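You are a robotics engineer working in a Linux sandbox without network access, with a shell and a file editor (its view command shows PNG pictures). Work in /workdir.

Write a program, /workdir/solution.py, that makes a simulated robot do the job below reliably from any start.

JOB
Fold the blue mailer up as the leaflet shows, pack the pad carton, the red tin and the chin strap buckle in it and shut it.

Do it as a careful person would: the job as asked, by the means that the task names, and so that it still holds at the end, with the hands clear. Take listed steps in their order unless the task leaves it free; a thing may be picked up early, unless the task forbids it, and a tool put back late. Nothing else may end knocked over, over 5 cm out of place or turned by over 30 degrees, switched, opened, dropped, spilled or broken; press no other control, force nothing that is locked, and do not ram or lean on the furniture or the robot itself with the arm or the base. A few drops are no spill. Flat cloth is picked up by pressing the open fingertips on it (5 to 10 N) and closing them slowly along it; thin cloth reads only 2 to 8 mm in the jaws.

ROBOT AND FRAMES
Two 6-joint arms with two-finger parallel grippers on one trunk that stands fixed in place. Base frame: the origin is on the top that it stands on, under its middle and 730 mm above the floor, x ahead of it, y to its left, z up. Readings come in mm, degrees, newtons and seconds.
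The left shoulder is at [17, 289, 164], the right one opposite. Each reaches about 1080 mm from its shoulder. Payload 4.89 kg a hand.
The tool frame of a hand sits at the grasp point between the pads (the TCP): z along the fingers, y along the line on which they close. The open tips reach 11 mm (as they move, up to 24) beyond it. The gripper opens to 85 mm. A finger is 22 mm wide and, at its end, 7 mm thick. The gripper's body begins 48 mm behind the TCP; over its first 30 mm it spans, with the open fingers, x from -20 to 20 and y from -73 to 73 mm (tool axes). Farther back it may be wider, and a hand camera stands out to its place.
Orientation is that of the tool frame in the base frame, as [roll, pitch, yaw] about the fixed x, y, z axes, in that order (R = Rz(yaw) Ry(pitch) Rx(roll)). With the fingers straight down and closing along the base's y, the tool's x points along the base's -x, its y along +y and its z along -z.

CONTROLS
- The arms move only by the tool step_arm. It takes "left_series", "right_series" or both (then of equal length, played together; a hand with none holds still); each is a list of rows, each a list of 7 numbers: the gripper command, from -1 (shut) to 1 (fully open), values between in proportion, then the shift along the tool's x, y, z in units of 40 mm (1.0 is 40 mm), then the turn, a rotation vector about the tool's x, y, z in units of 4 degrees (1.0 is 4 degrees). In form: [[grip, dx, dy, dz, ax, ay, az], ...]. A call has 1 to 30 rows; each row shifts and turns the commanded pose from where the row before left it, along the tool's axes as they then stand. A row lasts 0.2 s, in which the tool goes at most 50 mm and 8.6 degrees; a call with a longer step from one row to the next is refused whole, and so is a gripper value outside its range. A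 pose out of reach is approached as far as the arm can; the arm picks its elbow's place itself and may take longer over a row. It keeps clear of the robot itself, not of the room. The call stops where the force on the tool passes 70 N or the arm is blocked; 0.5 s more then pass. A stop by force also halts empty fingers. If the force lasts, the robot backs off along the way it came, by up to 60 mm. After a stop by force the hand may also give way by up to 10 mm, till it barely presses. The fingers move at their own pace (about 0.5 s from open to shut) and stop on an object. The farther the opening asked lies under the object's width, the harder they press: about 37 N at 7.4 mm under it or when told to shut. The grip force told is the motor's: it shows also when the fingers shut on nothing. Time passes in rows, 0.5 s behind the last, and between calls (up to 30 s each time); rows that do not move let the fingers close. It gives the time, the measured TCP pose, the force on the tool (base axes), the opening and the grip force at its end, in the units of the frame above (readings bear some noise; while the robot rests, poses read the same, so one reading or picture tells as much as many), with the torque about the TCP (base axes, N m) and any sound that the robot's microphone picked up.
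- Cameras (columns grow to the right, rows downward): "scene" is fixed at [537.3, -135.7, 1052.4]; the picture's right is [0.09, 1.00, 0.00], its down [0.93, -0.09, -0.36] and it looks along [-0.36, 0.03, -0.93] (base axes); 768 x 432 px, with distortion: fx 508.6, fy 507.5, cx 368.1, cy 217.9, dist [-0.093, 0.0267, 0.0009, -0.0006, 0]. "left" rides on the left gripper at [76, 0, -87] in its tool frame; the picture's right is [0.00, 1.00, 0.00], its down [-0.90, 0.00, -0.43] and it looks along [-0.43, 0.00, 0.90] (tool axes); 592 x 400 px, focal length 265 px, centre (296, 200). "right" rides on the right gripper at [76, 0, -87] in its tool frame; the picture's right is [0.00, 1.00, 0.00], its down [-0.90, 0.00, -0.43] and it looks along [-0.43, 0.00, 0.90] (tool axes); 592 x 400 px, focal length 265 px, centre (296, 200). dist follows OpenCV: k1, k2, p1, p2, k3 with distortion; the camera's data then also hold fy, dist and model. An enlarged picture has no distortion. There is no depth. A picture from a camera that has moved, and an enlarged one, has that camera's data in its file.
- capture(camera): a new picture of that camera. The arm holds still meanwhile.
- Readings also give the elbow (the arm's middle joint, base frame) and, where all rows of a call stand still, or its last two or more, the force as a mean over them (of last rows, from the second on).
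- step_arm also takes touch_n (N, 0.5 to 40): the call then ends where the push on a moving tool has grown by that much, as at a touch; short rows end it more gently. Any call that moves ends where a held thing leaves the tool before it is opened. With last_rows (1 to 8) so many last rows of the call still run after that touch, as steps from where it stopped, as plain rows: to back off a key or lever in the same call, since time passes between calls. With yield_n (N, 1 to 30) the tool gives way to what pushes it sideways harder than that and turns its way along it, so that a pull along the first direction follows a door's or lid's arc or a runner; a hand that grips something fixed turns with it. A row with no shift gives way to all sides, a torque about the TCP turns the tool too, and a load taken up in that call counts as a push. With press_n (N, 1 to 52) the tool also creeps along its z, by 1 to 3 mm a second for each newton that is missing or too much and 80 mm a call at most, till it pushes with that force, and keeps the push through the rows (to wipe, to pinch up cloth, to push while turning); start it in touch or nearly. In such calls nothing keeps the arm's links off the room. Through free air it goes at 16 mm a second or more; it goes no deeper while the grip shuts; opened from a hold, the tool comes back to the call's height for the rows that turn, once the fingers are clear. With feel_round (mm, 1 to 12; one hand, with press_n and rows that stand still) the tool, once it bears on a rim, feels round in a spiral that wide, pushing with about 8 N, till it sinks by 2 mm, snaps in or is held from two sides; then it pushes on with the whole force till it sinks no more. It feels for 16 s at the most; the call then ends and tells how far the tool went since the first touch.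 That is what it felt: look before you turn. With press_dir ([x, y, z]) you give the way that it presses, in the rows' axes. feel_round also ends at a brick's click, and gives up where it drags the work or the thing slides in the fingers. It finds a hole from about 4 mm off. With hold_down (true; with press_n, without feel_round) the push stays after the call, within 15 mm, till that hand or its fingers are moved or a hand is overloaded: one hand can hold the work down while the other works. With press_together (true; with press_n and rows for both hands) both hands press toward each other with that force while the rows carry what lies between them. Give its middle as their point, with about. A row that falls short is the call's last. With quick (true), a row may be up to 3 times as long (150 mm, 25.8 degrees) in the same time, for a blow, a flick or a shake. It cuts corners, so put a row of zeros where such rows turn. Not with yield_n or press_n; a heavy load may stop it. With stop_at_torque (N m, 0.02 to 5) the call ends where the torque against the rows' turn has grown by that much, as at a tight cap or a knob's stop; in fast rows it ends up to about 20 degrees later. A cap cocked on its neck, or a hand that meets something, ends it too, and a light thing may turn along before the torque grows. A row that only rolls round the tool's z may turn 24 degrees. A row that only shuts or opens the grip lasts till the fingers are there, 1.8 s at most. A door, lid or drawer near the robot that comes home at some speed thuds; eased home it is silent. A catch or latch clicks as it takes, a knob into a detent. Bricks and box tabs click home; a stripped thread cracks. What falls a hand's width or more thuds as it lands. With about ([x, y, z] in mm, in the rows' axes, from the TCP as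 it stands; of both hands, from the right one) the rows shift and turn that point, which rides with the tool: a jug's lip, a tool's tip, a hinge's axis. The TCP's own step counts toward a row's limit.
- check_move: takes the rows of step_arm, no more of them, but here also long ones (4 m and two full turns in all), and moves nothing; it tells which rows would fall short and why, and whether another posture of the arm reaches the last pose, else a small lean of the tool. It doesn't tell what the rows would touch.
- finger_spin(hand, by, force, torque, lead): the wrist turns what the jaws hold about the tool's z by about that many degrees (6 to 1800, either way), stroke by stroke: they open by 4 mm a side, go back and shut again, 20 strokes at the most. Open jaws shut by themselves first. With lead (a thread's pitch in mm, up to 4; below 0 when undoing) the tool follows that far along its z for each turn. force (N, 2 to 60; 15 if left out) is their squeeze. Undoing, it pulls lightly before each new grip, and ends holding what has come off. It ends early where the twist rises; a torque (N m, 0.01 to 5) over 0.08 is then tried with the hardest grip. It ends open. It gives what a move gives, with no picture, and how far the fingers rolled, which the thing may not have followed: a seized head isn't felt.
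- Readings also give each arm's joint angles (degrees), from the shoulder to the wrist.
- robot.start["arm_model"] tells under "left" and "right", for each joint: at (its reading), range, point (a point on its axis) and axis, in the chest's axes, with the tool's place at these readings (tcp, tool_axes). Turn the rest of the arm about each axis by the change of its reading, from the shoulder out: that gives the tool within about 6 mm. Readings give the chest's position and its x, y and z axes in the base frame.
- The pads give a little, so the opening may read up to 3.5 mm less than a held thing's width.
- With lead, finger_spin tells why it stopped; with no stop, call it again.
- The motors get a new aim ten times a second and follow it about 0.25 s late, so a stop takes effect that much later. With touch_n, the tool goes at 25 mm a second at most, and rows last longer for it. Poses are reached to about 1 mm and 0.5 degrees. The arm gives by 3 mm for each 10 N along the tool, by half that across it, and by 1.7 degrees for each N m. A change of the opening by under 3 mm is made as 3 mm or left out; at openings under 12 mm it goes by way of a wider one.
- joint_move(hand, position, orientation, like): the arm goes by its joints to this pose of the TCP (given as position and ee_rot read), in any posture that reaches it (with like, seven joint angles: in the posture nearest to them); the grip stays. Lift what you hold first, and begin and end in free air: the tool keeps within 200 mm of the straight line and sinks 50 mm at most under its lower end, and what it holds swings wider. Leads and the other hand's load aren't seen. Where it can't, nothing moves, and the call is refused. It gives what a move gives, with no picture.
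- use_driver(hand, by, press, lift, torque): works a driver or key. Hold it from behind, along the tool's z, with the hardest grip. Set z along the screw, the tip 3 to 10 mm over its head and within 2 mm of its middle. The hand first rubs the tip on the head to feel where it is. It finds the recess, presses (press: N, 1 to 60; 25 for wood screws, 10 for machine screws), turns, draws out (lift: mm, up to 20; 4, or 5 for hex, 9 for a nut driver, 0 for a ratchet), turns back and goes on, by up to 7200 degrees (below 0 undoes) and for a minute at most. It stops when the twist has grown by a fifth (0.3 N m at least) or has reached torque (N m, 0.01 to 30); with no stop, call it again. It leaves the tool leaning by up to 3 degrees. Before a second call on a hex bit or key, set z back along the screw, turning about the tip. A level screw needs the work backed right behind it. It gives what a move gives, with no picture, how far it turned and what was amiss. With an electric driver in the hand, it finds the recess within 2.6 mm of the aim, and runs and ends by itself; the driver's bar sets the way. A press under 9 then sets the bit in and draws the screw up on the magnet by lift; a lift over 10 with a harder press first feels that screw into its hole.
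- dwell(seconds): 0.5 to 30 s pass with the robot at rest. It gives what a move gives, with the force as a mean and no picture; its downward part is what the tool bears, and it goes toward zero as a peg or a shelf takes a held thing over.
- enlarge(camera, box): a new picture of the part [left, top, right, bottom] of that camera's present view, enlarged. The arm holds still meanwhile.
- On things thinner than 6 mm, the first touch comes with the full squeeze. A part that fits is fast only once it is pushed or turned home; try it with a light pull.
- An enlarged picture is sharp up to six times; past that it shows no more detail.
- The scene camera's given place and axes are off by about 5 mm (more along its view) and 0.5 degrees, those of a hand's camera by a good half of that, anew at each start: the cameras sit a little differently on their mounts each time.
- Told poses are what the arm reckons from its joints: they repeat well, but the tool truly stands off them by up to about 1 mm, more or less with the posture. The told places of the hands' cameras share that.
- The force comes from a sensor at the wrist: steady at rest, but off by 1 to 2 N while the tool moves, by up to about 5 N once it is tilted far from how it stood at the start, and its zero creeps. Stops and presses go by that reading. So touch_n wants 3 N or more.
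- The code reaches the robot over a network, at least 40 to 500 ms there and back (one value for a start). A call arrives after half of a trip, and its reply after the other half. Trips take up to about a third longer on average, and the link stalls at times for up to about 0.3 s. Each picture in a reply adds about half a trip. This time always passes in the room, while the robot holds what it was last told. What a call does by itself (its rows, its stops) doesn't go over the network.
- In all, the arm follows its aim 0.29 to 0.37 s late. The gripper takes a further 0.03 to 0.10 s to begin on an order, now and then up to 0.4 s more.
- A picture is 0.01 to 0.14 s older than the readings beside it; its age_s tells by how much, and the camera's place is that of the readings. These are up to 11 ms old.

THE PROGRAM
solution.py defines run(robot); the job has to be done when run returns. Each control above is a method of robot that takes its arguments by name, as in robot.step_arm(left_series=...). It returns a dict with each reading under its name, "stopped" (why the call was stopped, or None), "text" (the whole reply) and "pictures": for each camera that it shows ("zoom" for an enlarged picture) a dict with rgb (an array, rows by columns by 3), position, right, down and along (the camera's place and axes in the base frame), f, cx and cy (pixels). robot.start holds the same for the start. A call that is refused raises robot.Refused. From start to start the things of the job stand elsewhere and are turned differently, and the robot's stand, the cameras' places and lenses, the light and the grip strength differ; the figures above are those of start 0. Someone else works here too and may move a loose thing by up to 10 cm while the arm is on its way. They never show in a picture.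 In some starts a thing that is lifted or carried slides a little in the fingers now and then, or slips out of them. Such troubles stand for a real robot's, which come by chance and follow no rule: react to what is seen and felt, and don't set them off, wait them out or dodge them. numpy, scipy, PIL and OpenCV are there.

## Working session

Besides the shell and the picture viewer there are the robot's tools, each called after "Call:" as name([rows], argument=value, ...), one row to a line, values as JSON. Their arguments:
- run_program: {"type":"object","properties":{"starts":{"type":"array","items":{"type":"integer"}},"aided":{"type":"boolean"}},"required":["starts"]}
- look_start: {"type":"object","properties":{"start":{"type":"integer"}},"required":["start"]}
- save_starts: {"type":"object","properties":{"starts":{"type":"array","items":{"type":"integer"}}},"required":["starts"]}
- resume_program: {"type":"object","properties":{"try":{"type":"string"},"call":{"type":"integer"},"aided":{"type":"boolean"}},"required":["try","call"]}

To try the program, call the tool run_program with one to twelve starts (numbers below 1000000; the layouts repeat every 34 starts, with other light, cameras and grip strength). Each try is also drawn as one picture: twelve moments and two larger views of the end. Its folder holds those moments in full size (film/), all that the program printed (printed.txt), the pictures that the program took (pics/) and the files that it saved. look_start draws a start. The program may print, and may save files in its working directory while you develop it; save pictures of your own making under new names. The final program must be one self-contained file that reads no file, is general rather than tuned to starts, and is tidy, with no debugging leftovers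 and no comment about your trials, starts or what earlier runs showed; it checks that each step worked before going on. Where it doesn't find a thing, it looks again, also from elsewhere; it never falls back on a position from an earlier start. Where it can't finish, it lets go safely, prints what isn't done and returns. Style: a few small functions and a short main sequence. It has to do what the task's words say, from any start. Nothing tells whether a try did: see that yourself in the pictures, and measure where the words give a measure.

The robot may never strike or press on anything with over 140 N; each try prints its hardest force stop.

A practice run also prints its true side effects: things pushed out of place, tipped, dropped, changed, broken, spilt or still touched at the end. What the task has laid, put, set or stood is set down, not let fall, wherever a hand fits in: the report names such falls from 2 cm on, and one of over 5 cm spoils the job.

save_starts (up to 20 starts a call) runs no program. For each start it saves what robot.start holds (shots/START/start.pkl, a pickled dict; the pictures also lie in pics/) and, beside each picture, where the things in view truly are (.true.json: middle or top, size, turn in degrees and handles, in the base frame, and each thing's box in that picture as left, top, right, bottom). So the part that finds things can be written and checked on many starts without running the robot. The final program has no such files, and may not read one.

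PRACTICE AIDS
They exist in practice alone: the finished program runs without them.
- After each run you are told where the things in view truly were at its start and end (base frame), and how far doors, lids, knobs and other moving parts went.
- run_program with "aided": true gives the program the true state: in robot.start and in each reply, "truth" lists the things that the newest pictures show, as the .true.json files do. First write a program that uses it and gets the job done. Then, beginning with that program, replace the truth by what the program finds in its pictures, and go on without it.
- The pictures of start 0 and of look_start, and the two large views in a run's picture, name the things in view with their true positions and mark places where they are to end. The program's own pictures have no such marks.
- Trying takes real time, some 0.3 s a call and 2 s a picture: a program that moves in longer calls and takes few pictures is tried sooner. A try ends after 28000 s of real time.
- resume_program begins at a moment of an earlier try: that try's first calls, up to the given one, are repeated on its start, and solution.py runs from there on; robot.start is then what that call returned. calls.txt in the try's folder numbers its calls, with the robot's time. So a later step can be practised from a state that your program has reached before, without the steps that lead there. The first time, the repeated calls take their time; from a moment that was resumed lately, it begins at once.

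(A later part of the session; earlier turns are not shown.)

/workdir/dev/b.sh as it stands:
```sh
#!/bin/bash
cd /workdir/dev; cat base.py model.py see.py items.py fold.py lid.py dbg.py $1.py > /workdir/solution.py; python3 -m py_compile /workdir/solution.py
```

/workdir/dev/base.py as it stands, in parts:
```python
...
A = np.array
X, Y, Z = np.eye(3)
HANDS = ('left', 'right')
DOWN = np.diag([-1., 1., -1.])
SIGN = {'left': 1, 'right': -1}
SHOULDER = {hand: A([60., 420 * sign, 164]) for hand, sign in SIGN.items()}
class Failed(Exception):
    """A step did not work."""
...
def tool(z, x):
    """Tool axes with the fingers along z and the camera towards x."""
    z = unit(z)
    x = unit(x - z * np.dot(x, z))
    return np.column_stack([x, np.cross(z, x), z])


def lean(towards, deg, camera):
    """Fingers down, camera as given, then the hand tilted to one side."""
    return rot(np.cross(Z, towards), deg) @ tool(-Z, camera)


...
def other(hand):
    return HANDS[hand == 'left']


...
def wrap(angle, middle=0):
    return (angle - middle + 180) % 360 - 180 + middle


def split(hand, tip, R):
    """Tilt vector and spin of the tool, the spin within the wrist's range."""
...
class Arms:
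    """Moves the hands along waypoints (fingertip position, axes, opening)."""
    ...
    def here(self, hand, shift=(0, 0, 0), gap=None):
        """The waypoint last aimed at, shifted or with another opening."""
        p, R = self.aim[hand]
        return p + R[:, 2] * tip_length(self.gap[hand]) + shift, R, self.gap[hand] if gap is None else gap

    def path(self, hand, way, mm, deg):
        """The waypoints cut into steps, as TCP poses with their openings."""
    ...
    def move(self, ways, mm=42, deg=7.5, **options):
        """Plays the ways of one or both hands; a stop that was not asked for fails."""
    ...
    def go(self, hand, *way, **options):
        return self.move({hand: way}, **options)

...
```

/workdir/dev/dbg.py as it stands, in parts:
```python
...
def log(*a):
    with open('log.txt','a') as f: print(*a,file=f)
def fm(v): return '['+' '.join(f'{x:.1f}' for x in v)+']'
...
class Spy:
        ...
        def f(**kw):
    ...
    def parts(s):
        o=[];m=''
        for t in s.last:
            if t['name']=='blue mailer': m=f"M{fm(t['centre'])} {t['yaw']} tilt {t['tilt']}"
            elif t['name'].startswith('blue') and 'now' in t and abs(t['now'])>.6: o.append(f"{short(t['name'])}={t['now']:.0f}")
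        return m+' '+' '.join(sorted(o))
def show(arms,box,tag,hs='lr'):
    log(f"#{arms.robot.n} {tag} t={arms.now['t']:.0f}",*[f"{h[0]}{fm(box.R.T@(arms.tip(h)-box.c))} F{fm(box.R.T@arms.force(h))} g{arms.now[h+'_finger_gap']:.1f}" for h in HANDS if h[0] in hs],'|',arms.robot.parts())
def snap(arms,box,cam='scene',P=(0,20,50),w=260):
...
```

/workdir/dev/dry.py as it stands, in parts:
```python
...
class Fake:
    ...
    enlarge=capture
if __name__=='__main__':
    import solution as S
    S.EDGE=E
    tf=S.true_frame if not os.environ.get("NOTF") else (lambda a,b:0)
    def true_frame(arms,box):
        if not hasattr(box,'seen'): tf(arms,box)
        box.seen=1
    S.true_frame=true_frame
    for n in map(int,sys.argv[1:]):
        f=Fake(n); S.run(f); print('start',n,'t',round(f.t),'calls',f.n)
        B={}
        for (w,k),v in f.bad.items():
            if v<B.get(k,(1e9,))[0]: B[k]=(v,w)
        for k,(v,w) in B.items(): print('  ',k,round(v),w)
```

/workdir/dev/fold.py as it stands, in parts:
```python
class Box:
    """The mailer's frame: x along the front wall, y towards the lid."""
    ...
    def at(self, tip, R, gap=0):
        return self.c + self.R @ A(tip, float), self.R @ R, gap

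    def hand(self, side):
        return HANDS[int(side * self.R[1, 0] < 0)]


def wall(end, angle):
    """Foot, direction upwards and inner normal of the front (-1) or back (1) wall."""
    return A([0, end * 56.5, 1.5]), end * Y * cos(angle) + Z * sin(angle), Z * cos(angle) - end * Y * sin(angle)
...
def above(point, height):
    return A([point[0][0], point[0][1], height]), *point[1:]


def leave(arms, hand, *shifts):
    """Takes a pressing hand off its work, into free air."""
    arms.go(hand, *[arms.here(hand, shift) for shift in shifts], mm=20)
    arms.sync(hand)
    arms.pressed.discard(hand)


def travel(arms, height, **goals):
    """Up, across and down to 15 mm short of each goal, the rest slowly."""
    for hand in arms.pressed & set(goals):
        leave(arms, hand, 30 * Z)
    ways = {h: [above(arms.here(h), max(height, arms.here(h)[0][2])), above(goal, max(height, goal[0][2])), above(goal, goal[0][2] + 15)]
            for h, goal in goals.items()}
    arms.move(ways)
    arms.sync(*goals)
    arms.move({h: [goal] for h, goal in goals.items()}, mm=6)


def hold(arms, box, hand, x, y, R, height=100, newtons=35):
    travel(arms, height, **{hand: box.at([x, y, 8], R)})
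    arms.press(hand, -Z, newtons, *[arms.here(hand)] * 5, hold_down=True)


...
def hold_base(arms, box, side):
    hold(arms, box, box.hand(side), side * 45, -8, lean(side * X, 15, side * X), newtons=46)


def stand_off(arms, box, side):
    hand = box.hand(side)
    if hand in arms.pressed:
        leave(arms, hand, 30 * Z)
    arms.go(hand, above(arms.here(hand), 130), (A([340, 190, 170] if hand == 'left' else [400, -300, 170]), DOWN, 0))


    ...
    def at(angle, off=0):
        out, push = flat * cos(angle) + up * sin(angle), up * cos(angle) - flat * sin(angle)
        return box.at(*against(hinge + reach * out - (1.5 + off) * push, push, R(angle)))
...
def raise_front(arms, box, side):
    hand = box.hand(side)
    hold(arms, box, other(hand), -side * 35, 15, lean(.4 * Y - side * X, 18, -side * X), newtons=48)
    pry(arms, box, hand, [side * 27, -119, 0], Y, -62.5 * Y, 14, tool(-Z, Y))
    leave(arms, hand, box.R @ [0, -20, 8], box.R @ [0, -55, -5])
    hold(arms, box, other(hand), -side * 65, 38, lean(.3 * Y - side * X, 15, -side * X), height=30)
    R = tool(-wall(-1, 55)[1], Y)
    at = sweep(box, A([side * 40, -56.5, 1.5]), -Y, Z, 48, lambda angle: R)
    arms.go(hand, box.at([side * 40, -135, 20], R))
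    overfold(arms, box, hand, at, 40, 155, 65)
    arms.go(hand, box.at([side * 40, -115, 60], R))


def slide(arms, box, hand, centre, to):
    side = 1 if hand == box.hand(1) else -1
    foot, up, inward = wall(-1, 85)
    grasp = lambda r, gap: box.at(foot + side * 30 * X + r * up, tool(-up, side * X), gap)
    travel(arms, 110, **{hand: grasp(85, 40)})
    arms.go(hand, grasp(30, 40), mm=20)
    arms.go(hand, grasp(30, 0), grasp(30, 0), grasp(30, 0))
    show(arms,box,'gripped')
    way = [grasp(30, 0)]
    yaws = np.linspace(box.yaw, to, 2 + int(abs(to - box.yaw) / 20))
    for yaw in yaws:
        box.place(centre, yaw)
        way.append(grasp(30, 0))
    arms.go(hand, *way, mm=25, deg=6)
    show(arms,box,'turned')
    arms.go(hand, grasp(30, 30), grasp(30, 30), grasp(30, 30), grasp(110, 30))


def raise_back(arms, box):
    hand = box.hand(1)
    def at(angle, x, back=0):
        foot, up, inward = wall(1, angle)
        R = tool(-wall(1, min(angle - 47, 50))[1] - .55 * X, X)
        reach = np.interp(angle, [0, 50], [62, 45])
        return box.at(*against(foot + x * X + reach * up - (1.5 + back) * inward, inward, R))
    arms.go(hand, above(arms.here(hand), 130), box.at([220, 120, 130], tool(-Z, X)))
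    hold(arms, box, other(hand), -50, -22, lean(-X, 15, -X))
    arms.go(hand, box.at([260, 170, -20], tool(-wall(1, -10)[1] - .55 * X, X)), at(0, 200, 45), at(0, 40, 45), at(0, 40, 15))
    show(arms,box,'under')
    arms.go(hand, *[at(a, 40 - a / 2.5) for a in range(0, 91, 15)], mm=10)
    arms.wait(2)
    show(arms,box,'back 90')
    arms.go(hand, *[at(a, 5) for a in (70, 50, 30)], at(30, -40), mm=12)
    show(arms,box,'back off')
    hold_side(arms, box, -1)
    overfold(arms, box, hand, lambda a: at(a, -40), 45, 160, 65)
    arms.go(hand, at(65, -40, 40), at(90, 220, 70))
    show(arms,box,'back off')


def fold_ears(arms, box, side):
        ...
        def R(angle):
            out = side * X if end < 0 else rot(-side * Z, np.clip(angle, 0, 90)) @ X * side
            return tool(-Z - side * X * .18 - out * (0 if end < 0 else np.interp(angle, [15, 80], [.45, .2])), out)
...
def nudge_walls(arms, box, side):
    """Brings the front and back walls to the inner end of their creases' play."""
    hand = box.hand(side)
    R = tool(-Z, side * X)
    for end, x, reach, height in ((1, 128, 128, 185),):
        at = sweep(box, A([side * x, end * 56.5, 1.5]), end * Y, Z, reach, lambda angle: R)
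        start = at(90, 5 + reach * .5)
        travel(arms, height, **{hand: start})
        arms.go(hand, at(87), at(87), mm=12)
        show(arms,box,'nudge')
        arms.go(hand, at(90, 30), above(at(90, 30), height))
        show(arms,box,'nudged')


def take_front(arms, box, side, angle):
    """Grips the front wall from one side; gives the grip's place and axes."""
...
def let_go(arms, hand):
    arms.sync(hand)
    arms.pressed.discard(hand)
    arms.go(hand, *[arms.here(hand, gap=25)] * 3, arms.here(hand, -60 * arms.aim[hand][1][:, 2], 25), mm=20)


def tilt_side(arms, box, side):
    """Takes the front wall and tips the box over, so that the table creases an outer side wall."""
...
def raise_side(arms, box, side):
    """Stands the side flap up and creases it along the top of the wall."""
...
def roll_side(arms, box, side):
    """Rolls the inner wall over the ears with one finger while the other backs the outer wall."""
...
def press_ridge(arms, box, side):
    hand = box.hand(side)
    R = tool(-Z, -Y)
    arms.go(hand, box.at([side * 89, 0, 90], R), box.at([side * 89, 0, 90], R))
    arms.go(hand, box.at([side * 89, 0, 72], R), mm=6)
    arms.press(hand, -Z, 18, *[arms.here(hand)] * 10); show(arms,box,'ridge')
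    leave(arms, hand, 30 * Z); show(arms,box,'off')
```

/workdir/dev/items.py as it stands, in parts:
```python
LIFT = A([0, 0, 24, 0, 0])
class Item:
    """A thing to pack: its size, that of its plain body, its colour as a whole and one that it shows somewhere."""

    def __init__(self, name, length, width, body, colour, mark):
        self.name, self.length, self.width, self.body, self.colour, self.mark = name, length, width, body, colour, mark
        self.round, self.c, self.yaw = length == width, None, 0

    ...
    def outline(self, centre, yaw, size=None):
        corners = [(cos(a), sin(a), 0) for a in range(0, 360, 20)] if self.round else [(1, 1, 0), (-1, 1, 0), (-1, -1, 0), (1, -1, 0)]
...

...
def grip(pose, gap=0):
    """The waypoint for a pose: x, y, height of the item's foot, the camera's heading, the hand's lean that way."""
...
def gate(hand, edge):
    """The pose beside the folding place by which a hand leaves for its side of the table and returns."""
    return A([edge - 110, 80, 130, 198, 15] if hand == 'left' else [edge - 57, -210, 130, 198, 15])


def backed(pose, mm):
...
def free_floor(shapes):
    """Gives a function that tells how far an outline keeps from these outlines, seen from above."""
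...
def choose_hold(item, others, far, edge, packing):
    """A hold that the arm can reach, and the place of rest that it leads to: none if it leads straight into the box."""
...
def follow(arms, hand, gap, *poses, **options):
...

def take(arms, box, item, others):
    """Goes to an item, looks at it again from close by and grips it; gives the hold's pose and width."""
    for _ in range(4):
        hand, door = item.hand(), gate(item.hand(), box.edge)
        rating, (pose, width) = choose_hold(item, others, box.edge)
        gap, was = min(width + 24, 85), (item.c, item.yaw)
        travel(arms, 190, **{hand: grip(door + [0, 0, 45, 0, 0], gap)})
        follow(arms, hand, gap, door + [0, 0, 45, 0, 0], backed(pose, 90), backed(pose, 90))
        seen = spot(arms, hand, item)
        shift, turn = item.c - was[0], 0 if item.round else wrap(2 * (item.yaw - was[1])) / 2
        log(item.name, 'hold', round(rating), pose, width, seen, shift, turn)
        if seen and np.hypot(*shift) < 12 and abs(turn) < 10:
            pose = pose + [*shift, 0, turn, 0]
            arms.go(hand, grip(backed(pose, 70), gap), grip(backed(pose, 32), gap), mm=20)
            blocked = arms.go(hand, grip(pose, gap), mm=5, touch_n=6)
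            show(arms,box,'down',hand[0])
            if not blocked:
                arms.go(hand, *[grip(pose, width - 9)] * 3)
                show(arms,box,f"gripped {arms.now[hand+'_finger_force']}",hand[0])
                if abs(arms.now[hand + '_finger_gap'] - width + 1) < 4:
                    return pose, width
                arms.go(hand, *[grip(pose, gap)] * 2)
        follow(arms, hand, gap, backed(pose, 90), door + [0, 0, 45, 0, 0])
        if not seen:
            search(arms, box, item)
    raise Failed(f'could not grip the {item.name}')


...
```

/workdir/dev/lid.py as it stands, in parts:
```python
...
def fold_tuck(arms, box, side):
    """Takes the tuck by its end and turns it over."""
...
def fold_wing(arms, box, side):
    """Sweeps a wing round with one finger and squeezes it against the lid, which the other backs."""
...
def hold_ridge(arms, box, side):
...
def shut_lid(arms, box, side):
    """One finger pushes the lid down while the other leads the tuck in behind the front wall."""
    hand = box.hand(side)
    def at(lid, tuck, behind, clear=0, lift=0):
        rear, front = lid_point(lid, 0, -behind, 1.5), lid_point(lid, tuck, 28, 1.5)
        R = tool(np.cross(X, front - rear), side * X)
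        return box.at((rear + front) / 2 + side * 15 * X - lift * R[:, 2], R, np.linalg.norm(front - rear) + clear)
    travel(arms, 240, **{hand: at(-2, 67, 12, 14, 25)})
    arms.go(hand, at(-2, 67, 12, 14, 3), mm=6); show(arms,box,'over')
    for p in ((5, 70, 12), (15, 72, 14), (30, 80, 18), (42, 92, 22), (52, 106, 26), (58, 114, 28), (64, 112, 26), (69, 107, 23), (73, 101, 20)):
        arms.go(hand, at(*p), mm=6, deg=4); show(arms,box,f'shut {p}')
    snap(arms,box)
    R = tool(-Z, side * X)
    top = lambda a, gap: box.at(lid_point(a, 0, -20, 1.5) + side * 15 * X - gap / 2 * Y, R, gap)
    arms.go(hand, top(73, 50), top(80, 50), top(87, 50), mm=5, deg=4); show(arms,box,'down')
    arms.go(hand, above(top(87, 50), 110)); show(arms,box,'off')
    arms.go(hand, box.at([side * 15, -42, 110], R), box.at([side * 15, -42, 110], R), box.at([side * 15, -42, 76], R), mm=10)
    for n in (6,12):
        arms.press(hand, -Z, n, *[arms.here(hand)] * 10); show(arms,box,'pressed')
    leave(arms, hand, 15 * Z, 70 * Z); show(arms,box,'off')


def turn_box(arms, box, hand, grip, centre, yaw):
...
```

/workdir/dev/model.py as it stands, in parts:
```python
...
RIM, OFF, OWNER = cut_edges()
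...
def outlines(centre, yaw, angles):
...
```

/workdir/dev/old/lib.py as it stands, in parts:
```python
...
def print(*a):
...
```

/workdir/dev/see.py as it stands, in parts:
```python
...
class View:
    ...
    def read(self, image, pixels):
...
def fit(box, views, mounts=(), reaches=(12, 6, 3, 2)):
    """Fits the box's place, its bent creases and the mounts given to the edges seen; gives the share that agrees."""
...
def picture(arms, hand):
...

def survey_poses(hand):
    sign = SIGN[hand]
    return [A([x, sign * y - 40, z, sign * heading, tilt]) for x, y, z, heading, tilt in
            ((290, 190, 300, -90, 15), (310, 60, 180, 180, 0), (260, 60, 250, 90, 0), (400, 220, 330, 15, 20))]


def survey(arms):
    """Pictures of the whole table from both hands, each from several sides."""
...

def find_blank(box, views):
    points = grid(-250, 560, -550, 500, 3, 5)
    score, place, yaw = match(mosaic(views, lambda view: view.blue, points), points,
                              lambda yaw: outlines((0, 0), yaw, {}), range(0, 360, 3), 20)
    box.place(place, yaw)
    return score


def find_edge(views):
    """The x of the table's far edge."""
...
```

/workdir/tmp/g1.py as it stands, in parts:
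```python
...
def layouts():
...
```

```bash
cd /workdir && cp -r dev dev_bak1 && python3 - <<'E'
s=open('dev/items.py').read()
s=s.replace("A([edge - 110, 80, 130, 198, 15] if","A([edge - 125, 95, 130, 198, 15] if")
a=s.index('def take(')
s=s[:a]+'''def find_item(item, views, area):
    score, place, yaw = max((locate(view, item, area) for view in views), key=lambda found: found[0])
    log('  find',item.name,round(score,2),place,yaw)
    if score > .45:
        item.c, item.yaw = place, yaw
    return score > .45


def spot(arms, hand, item, centre, reach):
    return find_item(item, [picture(arms, hand)], np.repeat(centre[:2], 2) + reach * A([-1, 1, -1, 1]))


def search(arms, box, item, views=()):
    """Finds an item anywhere on the table, in the pictures given or in new ones from other places."""
    for attempt in range(3):
        if find_item(item, views or survey(arms, attempt + 1), (-30, box.edge, -530, 530)):
            return
        views = ()
    raise Failed(f'the {item.name} is nowhere to be seen')


def holding(arms, hand, width):
    return -12 < arms.now[hand + '_finger_gap'] - width < 4


def take(arms, box, item, hand, pose, width):
    """Looks at an item again from close by and grips it; gives the pose, or None if the plan has to be made anew."""
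    gap, door, was = min(width + 24, 85), gate(hand, box.edge), (item.c, item.yaw)
    stand_off(arms, other(hand))
    travel(arms, HIGH, **{hand: grip(door, gap)})
    follow(arms, hand, gap, door, backed(pose, 90), backed(pose, 90))
    if not spot(arms, hand, item, item.c, 120):
        item.c = None
        return None
    shift, turn = item.c - was[0], 0 if item.round else wrap(2 * (item.yaw - was[1])) / 2
    if np.hypot(*shift) > 12 or abs(turn) > 12:
        return None
    pose = pose + [*shift, 0, turn, 0]
    arms.go(hand, grip(backed(pose, 70), gap), grip(backed(pose, 32), gap), mm=20)
    if not arms.go(hand, grip(pose, gap), mm=5, touch_n=6):
        arms.go(hand, *[grip(pose, width - 16)] * 3)
        show(arms,box,f"gripped {arms.now[hand+'_finger_force']}",hand[0])
        if holding(arms, hand, width):
            return pose
    arms.go(hand, *[arms.here(hand, gap=gap)] * 2, grip(backed(pose, 90), gap), mm=20)


def set_down(arms, hand, width, play, *poses):
    """Carries the held item along the poses and lowers it at the last till it touches; tells whether it got there."""
    to = poses[-1]
    follow(arms, hand, width - 16, *poses[:-1], to + LIFT, mm=30)
    arrived = holding(arms, hand, width)
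    if arrived:
        arms.go(hand, grip(to + LIFT / 2, width - 16), mm=15)
        arms.go(hand, grip(to - LIFT / 6, width - 16), mm=2, touch_n=5)
        arms.go(hand, *[arms.here(hand, Z * .5, min(width + play, 85))] * 3)
    arms.go(hand, *[grip(backed(to, mm), arms.gap[hand]) for mm in (30, 90, 90)], mm=20)
    return arrived


def put_in(arms, box, item, hand, pose):
    """Sets an item down where the hand fits into the box, then pushes it aside to make room for the next."""
    inside = lambda u, v, z: A([*(box.c + box.R @ [u, v, 0])[:2], z, box.yaw - 90, 15])
    u, v, end = item.slot
    if set_down(arms, hand, item.width, 8, pose, backed(pose, 90), gate(hand, box.edge), inside(u, v - 22, 95), inside(u, v, 3)) and end != u:
        behind = np.sign(end - u) * (item.width / 2 + 7.5)
        start = inside(u - 1.25 * behind, v, 3)
        arms.go(hand, *[grip(backed(start, 90))] * 2, grip(backed(start, 25)), mm=20)
        if not arms.go(hand, grip(start), mm=5, touch_n=6):
            arms.go(hand, grip(inside(end - behind, v, 3)), grip(start), mm=8)
        arms.go(hand, grip(backed(start, 90)), mm=20)


def handle(arms, box, item, others, far, packing):
    """One go at moving an item: out of the way, or into the box. Ends with the item found again."""
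    hand = item.hand()
    pose, width, to = choose_hold(item, others, far, box.edge, packing)
    log('hold',item.name,pose,width,to)
    held = take(arms, box, item, hand, pose, width)
    if held is not None and to is None:
        put_in(arms, box, item, hand, held)
        view = look(arms, box, hand, 25, 35)
        seen = find_item(item, [view], np.repeat(box.c[:2], 2) + [-110, 110, -110, 110])
    else:
        seen = item.c is not None
        if held is not None:
            set_down(arms, hand, width, 20, held, held + LIFT, to)
            seen, pose = spot(arms, hand, item, to, 120), to
        follow(arms, hand, arms.gap[hand], backed(pose, 90), gate(hand, box.edge))
    if not seen:
        search(arms, box, item)


def clear_way(arms, box, items):
    """Moves the items out of the area that the blank sweeps on its way to the folding place."""
    start, end = box.c[:2], A([box.edge - 80, -60])
    far = free_floor([shape for t in np.linspace(0, 1, 6) for shape in outlines(start + t * (end - start), box.yaw, {})] +
                     [shape for yaw in np.arange(box.yaw, -73, -5) for shape in outlines(end, yaw, {'front': 85})])
    for _ in range(12):
        in_way = [item for item in items if far(item.outline(item.c, item.yaw)) < 10]
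        if not in_way:
            return
        handle(arms, box, in_way[0], [item for item in items if item is not in_way[0]], far, False)
    raise Failed('the way for the mailer is not clear')


def pack(arms, box, item, others):
    far = free_floor([Item('box', 330, 260).outline(box.c, box.yaw)])
    for _ in range(8):
        handle(arms, box, item, others, far, True)
        if (np.abs((item.c - box.c[:2]) @ box.R[:2, :2]) < [75, 45]).all():
            return
    raise Failed(f'the {item.name} is not in the box')
'''
s=s.replace("def __init__(self, name, length, width, body, colour, mark):\n        self.name, self.length, self.width, self.body, self.colour, self.mark = name, length, width, body, colour, mark\n        self.round, self.c, self.yaw = length == width, None, 0",
"def __init__(self, name, length, width, body=None, colour=None, mark=None, slot=None):\n        self.name, self.length, self.width, self.body, self.colour, self.mark = name, length, width, body, colour, mark\n        self.slot, self.round, self.c, self.yaw = slot, length == width, None, 0")
open('dev/items.py','w').write(s)

s=open('dev/see.py').read()
a=s.index('def survey_poses'); b=s.index('def find_blank')
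s=s[:a]+'''def survey(arms, again=0):
    """Pictures of the whole table from both hands, each from several sides; from other places each time again."""
    arms.move({hand: [above(arms.here(hand), 380), (A([430, SIGN[hand] * 250 - 40, 380]), DOWN, 85)] for hand in HANDS})
    views = []
    for hand, sign in SIGN.items():
        for x, y, z, heading, tilt in ((290, 190, 300, -90, 15), (310, 60, 180, 180, 0), (260, 60, 250, 90, 0), (400, 220, 330, 15, 20)):
            pose = grip((x + 12 * again, sign * (y - 15 * again) - 40, max(z, 280) if again else z, sign * (heading - 10 * again), tilt), 85)
            arms.go(hand, pose, pose)
            views.append(picture(arms, hand))
    return views


def look(arms, box, hand, u=90, v=-30):
    """Fits the box anew to a picture from above."""
    if other(hand) not in arms.pressed:
        stand_off(arms, other(hand))
    pose = box.at([box.side(hand) * u, v, HIGH], tool(-Z, -Y), 85)
    rise(arms, hand)
    arms.go(hand, pose, pose)
    view = picture(arms, hand)
    box.share = fit(box, [view])
    return view


'''+s[b:]
open('dev/see.py','w').write(s)

s=open('dev/base.py').read()
s=s.replace("HANDS = ('left', 'right')\n","HANDS = ('left', 'right')\nHIGH = 250\n")
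open('dev/base.py','w').write(s)

s=open('dev/fold.py').read()
s=s.replace("""        return HANDS[int(side * self.R[1, 0] < 0)]
""","""        return HANDS[int(side * self.R[1, 0] < 0)]

    def side(self, hand):
        return 1 if hand == self.hand(1) else -1
""")
s=s.replace("""    ways = {h: [above(arms.here(h), max(height, arms.here(h)[0][2])), above(goal, max(height, goal[0][2])), above(goal, goal[0][2] + 15)]
            for h, goal in goals.items()}
""","""    top = lambda h: max(height, arms.here(h)[0][2], goals[h][0][2])
    ways = {h: [above(arms.here(h), top(h)), above(goal, top(h)), above(goal, goal[0][2] + 15)] for h, goal in goals.items()}
""")
a=s.index('def stand_off'); b=s.index('def pry')
s=s[:a]+'''def rise(arms, hand):
    if hand in arms.pressed:
        leave(arms, hand, 30 * Z)
    if arms.here(hand)[0][2] < HIGH - 5:
        arms.go(hand, above(arms.here(hand), HIGH))


def stand_off(arms, hand):
    place = A([340, 190, HIGH] if hand == 'left' else [400, -300, HIGH])
    if np.linalg.norm(arms.here(hand)[0] - place) > 5:
        rise(arms, hand)
        arms.go(hand, (place, DOWN, 0))


'''+s[b:]
s=s.replace("""    hold(arms, box, other(hand), -side * 35, 15, lean(.4 * Y - side * X, 18, -side * X), newtons=48)
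""","""    stand_off(arms, hand)
    hold(arms, box, other(hand), -side * 35, 15, lean(.4 * Y - side * X, 18, -side * X), newtons=48)
    look(arms, box, hand)
""")
s=s.replace("    side = 1 if hand == box.hand(1) else -1\n    foot","    side = box.side(hand)\n    foot")
s=s.replace("    arms.go(hand, above(arms.here(hand), 130), box.at([220, 120, 130], tool(-Z, X)))","    arms.go(hand, box.at([220, 120, 130], tool(-Z, X)))")
open('dev/fold.py','w').write(s)
E
cat > dev/e10.py <<'E'
_look=look
def look(arms,box,hand,*a):
    view=_look(arms,box,hand,*a); m=[t for t in arms.robot.last if t['name']=='blue mailer']
    if m:
        m=m[0]; d=box.c[:2]-m['centre'][:2]; dy=wrap(2*(box.yaw-m['yaw']))/2
        log(f"#{arms.robot.n} LOOK {hand[0]} t={arms.now['t']:.0f} share {box.share:.2f} err {fm(d)} {dy:.1f} {fm(box.angles.values())} |",arms.robot.parts())
        if np.hypot(*d)>3 or abs(dy)>1.5: log('   VISION OFF'); box.place(m['centre'],box.yaw-dy)
    return view
def run(robot):
    robot=Spy(robot); arms=Arms(robot); box=Box()
    items=[Item('pad carton',80,48,(80,48,17),'white','orange',(22,0,51)),Item('red tin',44,44,(44,44,17),'red','red',(-25,27,-53)),Item('chin strap buckle',67,37,(62,30,13),'black','orange',(-9,-8,-9))]
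    S=lambda d: box.angles.update(d)
    try:
        views=survey(arms); find_blank(box,views); fit(box,views,list(arms.mount.values()),(12,8,5,3,2)); box.edge=find_edge(views); box.place(box.c,wrap(box.yaw,90))
        for i in items: search(arms,box,i,views)
        clear_way(arms,box,items)
        raise_front(arms,box,-1); S({'front':86}); stand_off(arms,'left'); look(arms,box,'right')
        slide(arms,box,'right',(box.edge-80,-60),-72); look(arms,box,'right')
        raise_back(arms,box); S({'back':87}); stand_off(arms,'left'); look(arms,box,'right')
        for side in (1,-1):
            h=box.hand(side); stand_off(arms,h); hold_base(arms,box,-side); look(arms,box,h)
            fold_ears(arms,box,side); S({('front ear',side):90,('back ear',side):90}); look(arms,box,h); stand_off(arms,h); look(arms,box,other(h))
        for side in (-1,1):
            h=box.hand(side); stand_off(arms,h)
            tilt_side(arms,box,side); S({('outer',side):35}); look(arms,box,h)
            if side<0: nudge_walls(arms,box,-1); look(arms,box,h)
            raise_side(arms,box,side); roll_side(arms,box,side); press_ridge(arms,box,side)
            S({(n,side):90 for n in('outer','ridge','inner')}); let_go(arms,other(h)); look(arms,box,h)
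        for k,i in enumerate(items): pack(arms,box,i,items[k+1:])
        for side,yaw in ((-1,-128),(1,-58)):
            h=box.hand(side); look(arms,box,other(h)); turn_box(arms,box,other(h),take_front(arms,box,-side,88),(box.edge-90,-60),yaw); look(arms,box,h)
            if side>0: fold_tuck(arms,box,side); S({'tuck':67}); look(arms,box,h)
            fold_wing(arms,box,side); S({('wing',side):87}); let_go(arms,other(h)); look(arms,box,h)
        stand_off(arms,'right'); hold_ridge(arms,box,-1); look(arms,box,'right')
        shut_lid(arms,box,1); S({'lid':90,'tuck':90}); stand_off(arms,'left'); look(arms,box,'right'); stand_off(arms,'right')
    except Failed as e: log('FAILED',e)
    log('real',time.time()-robot.t0,arms.now['t'])
E
python3 - <<'E'
s=open('/workdir/dev/fold.py').read()
s=s.replace("    hand = box.hand(side)\n    hold_base(arms, box, -side)\n","    hand = box.hand(side)\n")
open('/workdir/dev/fold.py','w').write(s)
s=open('/workdir/dev/lid.py').read()
s=s.replace("    snap(arms,box)\n","")
open('/workdir/dev/lid.py','w').write(s)
s=open('/workdir/dev/dry.py').read()
a=s.index("if __name__")
s=s[:a]+'''if __name__=='__main__':
    import solution as S
    sys.path[:0]=['/workdir/tmp']; from g1 import layouts
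    L=layouts(); E400={2,4,8,10,13,14,16,19,23,25,28,32,33}; S.log=lambda *a:0
    for n in map(int,sys.argv[1:]):
        E=400 if n in E400 else 350; T=L[n]; f=Fake(n); m=T['blue mailer']
        pos={k:[A(t['centre'][:2]),t['yaw']] for k,t in T.items() if 'yaw' in t}
        pos.setdefault('red tin',[A([150.,250]),0]); pos.setdefault('chin strap buckle',[A([60.,220]),0])
        S.picture=lambda a,h:0; S.fit=lambda *a,**k:1; S.find_edge=lambda v:E
        S.find_blank=lambda box,v:(box.place(m['centre'],m['yaw']),1)[1]
        cur=[None]
        def locate(v,it,area): cur[0]=it; return 1,*pos[it.name]
        S.locate=locate
        if not hasattr(S,'_sd'): S._sd=S.set_down
        def sd(arms,hand,width,play,*poses):
            p=pos[cur[0].name]; p[0]=poses[-1][:2]; p[1]+=poses[-1][3]-poses[0][3]; return S._sd(arms,hand,width,play,*poses)
        S.set_down=sd; S.holding=lambda *a:True
        if hasattr(S,'dry_patch'): S.dry_patch()
        S.run(f); print('start',n,'t',round(f.t),'calls',f.n)
        B={}
        for (w,k),v in f.bad.items():
            k=k.split(' (')[0],w.split('>')[1].split(':')[0] if '>' in w else w
            if v<B.get(k,(1e9,))[0]: B[k]=(v,w)
        for k,(v,w) in B.items():
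            if not(k[0].endswith(('self','q3','pole','vice')) and k[1] in('pack','clear_way')): print('  ',k[0],round(v),w)
'''
open('/workdir/dev/dry.py','w').write(s)
E
dev/b.sh e10 && time python3 dev/dry.py 0 1 2
```

```text
Traceback (most recent call last):
  File "/workdir/dev/dry.py", line 63, in <module>
    pos={k:[A(t['centre'][:2]),t['yaw']] for k,t in T.items() if 'yaw' in t}
              ~^^^^^^^^^^
KeyError: 'centre'

real	0m0.552s
user	0m0.515s
sys	0m0.075s
```

```bash
cd /workdir && sed -i "s/if 'yaw' in t}/if 'yaw' in t and 'centre' in t}/" dev/dry.py && time python3 dev/dry.py 0 1 2
```

```text
start 0 t 880 calls 361
   right back 39 run:1105>raise_front:808>look:1091
   right back 41 run:1105>look:1091>look:380
   right back 41 run:1106>slide:823>travel:740
   right back 37 run:1110>fold_ears:868>travel:740
   left vice 17 run:1110>fold_ears:869
   left self 29 run:1110>fold_ears:870>overfold:797
   right back 54 run:1113>tilt_side:911>take_front:895
   left back 31 run:1115>raise_side:928>travel:740
   arms 18 run:1113>tilt_side:916
   right back 44 run:1117>pack:687>handle:656
   right self 31 run:1119>turn_box:1032
   right self -4 run:1123>shut_lid:1015
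   right q3 0 run:1123>shut_lid:1015
start 1 t 874 calls 358
   right back 37 run:1110>fold_ears:868>travel:740
   left vice 17 run:1110>fold_ears:869
   left self 29 run:1110>fold_ears:870>overfold:797
   right back 54 run:1113>tilt_side:911>take_front:895
   left back 31 run:1115>raise_side:928>travel:740
   right back 50 run:1116>look:1091>look:377
   arms 18 run:1113>tilt_side:916
   right back 44 run:1117>pack:687>handle:656
   right self 31 run:1119>turn_box:1032
   right self -4 run:1123>shut_lid:1015
   right q3 0 run:1123>shut_lid:1015
start 2 t 865 calls 351
   right back 38 run:1104>clear_way:680>handle:656
   right back 41 run:1105>raise_front:806>stand_off:768
   left back 54 run:1105>stand_off:769
   right back 36 run:1110>fold_ears:868>travel:740
   right back 52 run:1113>tilt_side:911>take_front:895
   left back 15 run:1115>raise_side:928>travel:740
   right back 23 run:1121>look:1091>look:377
   arms -9 run:1113>tilt_side:916
   right back 41 run:1117>pack:687>handle:656
   right q3 2 run:1123>shut_lid:1015
   right self 8 run:1123>shut_lid:1015
real	0m36.116s
user	0m36.220s
sys	0m0.080s
```

```bash
cd /workdir && sed -i "s/A(\[340, 190, HIGH\] if hand == 'left' else \[400, -300, HIGH\])/A([450, 230, HIGH] if hand == 'left' else [430, -320, HIGH])/" dev/fold.py && dev/b.sh e10 && sed -n 1015p solution.py && cat dev/sweep.py && cat > tmp/s2.py <<'E'
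import sys; sys.path[:0]=['/workdir/dev','/workdir']
import dry; from dry import *
import solution as S
S.log=lambda *a:0; S.show=lambda *a:0
def trial(E,c,yaw,fn):
    dry.E=E; f=Fake(0); arms=S.Arms(f); box=S.Box(c,yaw); box.edge=E
    for h in S.HANDS: S.stand_off(arms,h)
    f.bad={}; fn(arms,box); B={}
    for (w,k),v in f.bad.items():
        k=k.split(' (')[0]; B[k]=min(B.get(k,1e9),round(v))
    return B
def shut(arms,box): S.hold_ridge(arms,box,-1); S.shut_lid(arms,box,1)
if __name__=='__main__':
  for E in(350,400):
    for c in((E-90,-60),(E-90,-30),(E-70,-30)):
        for yaw in(-58,-72,-90,-105): print(E,c,yaw,trial(E,c,yaw,shut))
E
python3 tmp/s2.py
```

```text
        arms.go(hand, at(*p), mm=6, deg=4); show(arms,box,f'shut {p}')
import sys,itertools,os
sys.path[:0]=['/workdir/dev']
from dry import *
import solution as S
S.show=S.snap=S.log=lambda *a,**k:0
LIMIT={'self':20,'arms':15,'vice':10,'pole':20,'back':20}
def trial(fn,start=0):
    f=Fake(start); a=S.Arms(f)
    for h,y in(('left',200),('right',-300)): a.go(h,(A([380,y,250.]),S.DOWN,0))
    f.bad={}; fn(a); B={}
    for (w,k),v in f.bad.items():
        lim=next((l for n,l in LIMIT.items() if n in k),3)
        if v<lim:
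            k=k.split(' (')[0]
            if v<B.get(k,(1e9,))[0]: B[k]=(v,w.split('>')[0].split(':')[0],k)
    return ' '.join(f'{k}={v:.0f}@{w};' for k,(v,w,_) in B.items())
350 (260, -60) -58 {'right self': -4, 'right q3': 0}
350 (260, -60) -72 {}
350 (260, -60) -90 {'right pole': 14}
350 (260, -60) -105 {'right pole': -36}
350 (260, -30) -58 {'right q3': 5, 'right self': 30}
350 (260, -30) -72 {}
350 (260, -30) -90 {'right pole': -14}
350 (260, -30) -105 {'right pole': -33}
350 (280, -30) -58 {'right self': 34}
350 (280, -30) -72 {}
350 (280, -30) -90 {'right pole': -3}
350 (280, -30) -105 {'right pole': -15}
400 (310, -60) -58 {'right q3': 2, 'right self': 8}
400 (310, -60) -72 {}
400 (310, -60) -90 {}
400 (310, -60) -105 {'right pole': 12}
400 (310, -30) -58 {}
400 (310, -30) -72 {}
400 (310, -30) -90 {'right pole': 20}
400 (310, -30) -105 {'right pole': 13}
400 (330, -30) -58 {}
400 (330, -30) -72 {}
400 (330, -30) -90 {}
400 (330, -30) -105 {}
```

```bash
cd /workdir && python3 - <<'E'
s=open('dev/e10.py').read()
s=s.replace("look(arms,box,other(h)); turn_box(arms,box,other(h),take_front(arms,box,-side,88),(box.edge-90,-60),yaw)","look(arms,box,other(h)); g=take_front(arms,box,-side,88); turn_box(arms,box,other(h),g,(box.edge-90,-60),yaw)")
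s=s.replace("""S({('wing',side):87}); let_go(arms,other(h)); look(arms,box,h)
        stand_off(arms,'right'); hold_ridge""","""S({('wing',side):87}); look(arms,box,h); stand_off(arms,h)
            if side>0: turn_box(arms,box,other(h),g,(box.edge-90,-60),-76)
            let_go(arms,other(h))
        look(arms,box,'left'); hold_ridge""")
open('dev/e10.py','w').write(s)
E
dev/b.sh e10; python3 dev/dry.py 1 19 > tmp/o.txt & python3 dev/dry.py 7 12; wait; cat tmp/o.txt
```

```text
start 7 t 866 calls 352
   right back 37 run:1110>fold_ears:868>travel:740
   left vice 17 run:1110>fold_ears:869
   left self 29 run:1110>fold_ears:870>overfold:797
   right back 54 run:1113>tilt_side:911>take_front:895
   left back 31 run:1115>raise_side:928>travel:740
   right back 49 run:1119>look:1091>look:377
   right back 46 run:1117>pack:687>handle:656
   right self 31 run:1119>turn_box:1032
start 12 t 888 calls 354
   right back 45 run:1104>clear_way:680>handle:656
   right back 44 run:1105>raise_front:806>stand_off:768
   arms 1 run:1105>stand_off:769
   arms -20 run:1105>look:1091>look:379
   right back 37 run:1110>fold_ears:868>travel:740
   left vice 17 run:1110>fold_ears:869
   left self 29 run:1110>fold_ears:870>overfold:797
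   right back 54 run:1113>tilt_side:911>take_front:895
   left back 31 run:1115>raise_side:928>travel:740
   right back 49 run:1119>look:1091>look:377
   right back 44 run:1117>pack:687>handle:656
   right self 31 run:1119>turn_box:1032
start 1 t 888 calls 361
   right back 37 run:1110>fold_ears:868>travel:740
   left vice 17 run:1110>fold_ears:869
   left self 29 run:1110>fold_ears:870>overfold:797
   right back 54 run:1113>tilt_side:911>take_front:895
   left back 31 run:1115>raise_side:928>travel:740
   right back 49 run:1119>look:1091>look:377
   right back 44 run:1117>pack:687>handle:656
   right self 31 run:1119>turn_box:1032
start 19 t 868 calls 352
   left back 60 run:1105>raise_front:807>hold:746
   left back 40 run:1105>stand_off:768>rise:762
   right back 36 run:1110>fold_ears:868>travel:740
   right back 52 run:1113>tilt_side:911>take_front:895
   left back 15 run:1115>raise_side:928>travel:740
   right back 23 run:1119>look:1091>look:377
   arms 20 run:1113>tilt_side:916
   right back 43 run:1117>pack:687>handle:656
   left back 44 run:1117>pack:687>handle:656
```

```bash
cd /workdir && python3 - <<'E'
s=open('dev/fold.py').read()
s=s.replace("""    top = lambda h: max(height, arms.here(h)[0][2], goals[h][0][2])
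    ways = {h: [above(arms.here(h), top(h)), above(goal, top(h)), above(goal, goal[0][2] + 15)] for h, goal in goals.items()}
""","""    ways = {h: [above(arms.here(h), max(height, arms.here(h)[0][2])), above(goal, max(height, goal[0][2])), above(goal, goal[0][2] + 15)]
            for h, goal in goals.items()}
""")
s=s.replace("A([450, 230, HIGH]","A([460, 300, HIGH]").replace("((1, 128, 128, 185),)","((1, 128, 128, 230),)")
open('dev/fold.py','w').write(s)
E
dev/b.sh e10; python3 dev/dry.py 19 > tmp/o.txt & python3 dev/dry.py 12; wait; cat tmp/o.txt
```

```text
start 12 t 879 calls 353
   right back 47 run:1104>clear_way:680>handle:656
   right back 44 run:1105>raise_front:806>stand_off:768
   left back 57 run:1105>stand_off:769
   right back 53 run:1110>fold_ears:868>travel:740
   left vice 17 run:1110>fold_ears:869
   left self 29 run:1110>fold_ears:870>overfold:797
   right back 49 run:1119>look:1091>look:377
   right back 44 run:1117>pack:687>handle:656
   right self 31 run:1119>turn_box:1032
start 19 t 860 calls 351
   left back 37 run:1105>stand_off:769
   left back 48 run:1115>raise_side:928>travel:740
   right back 23 run:1119>look:1091>look:377
   arms 20 run:1113>tilt_side:916
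   right back 43 run:1117>pack:687>handle:656
   left back 44 run:1117>pack:687>handle:656
```

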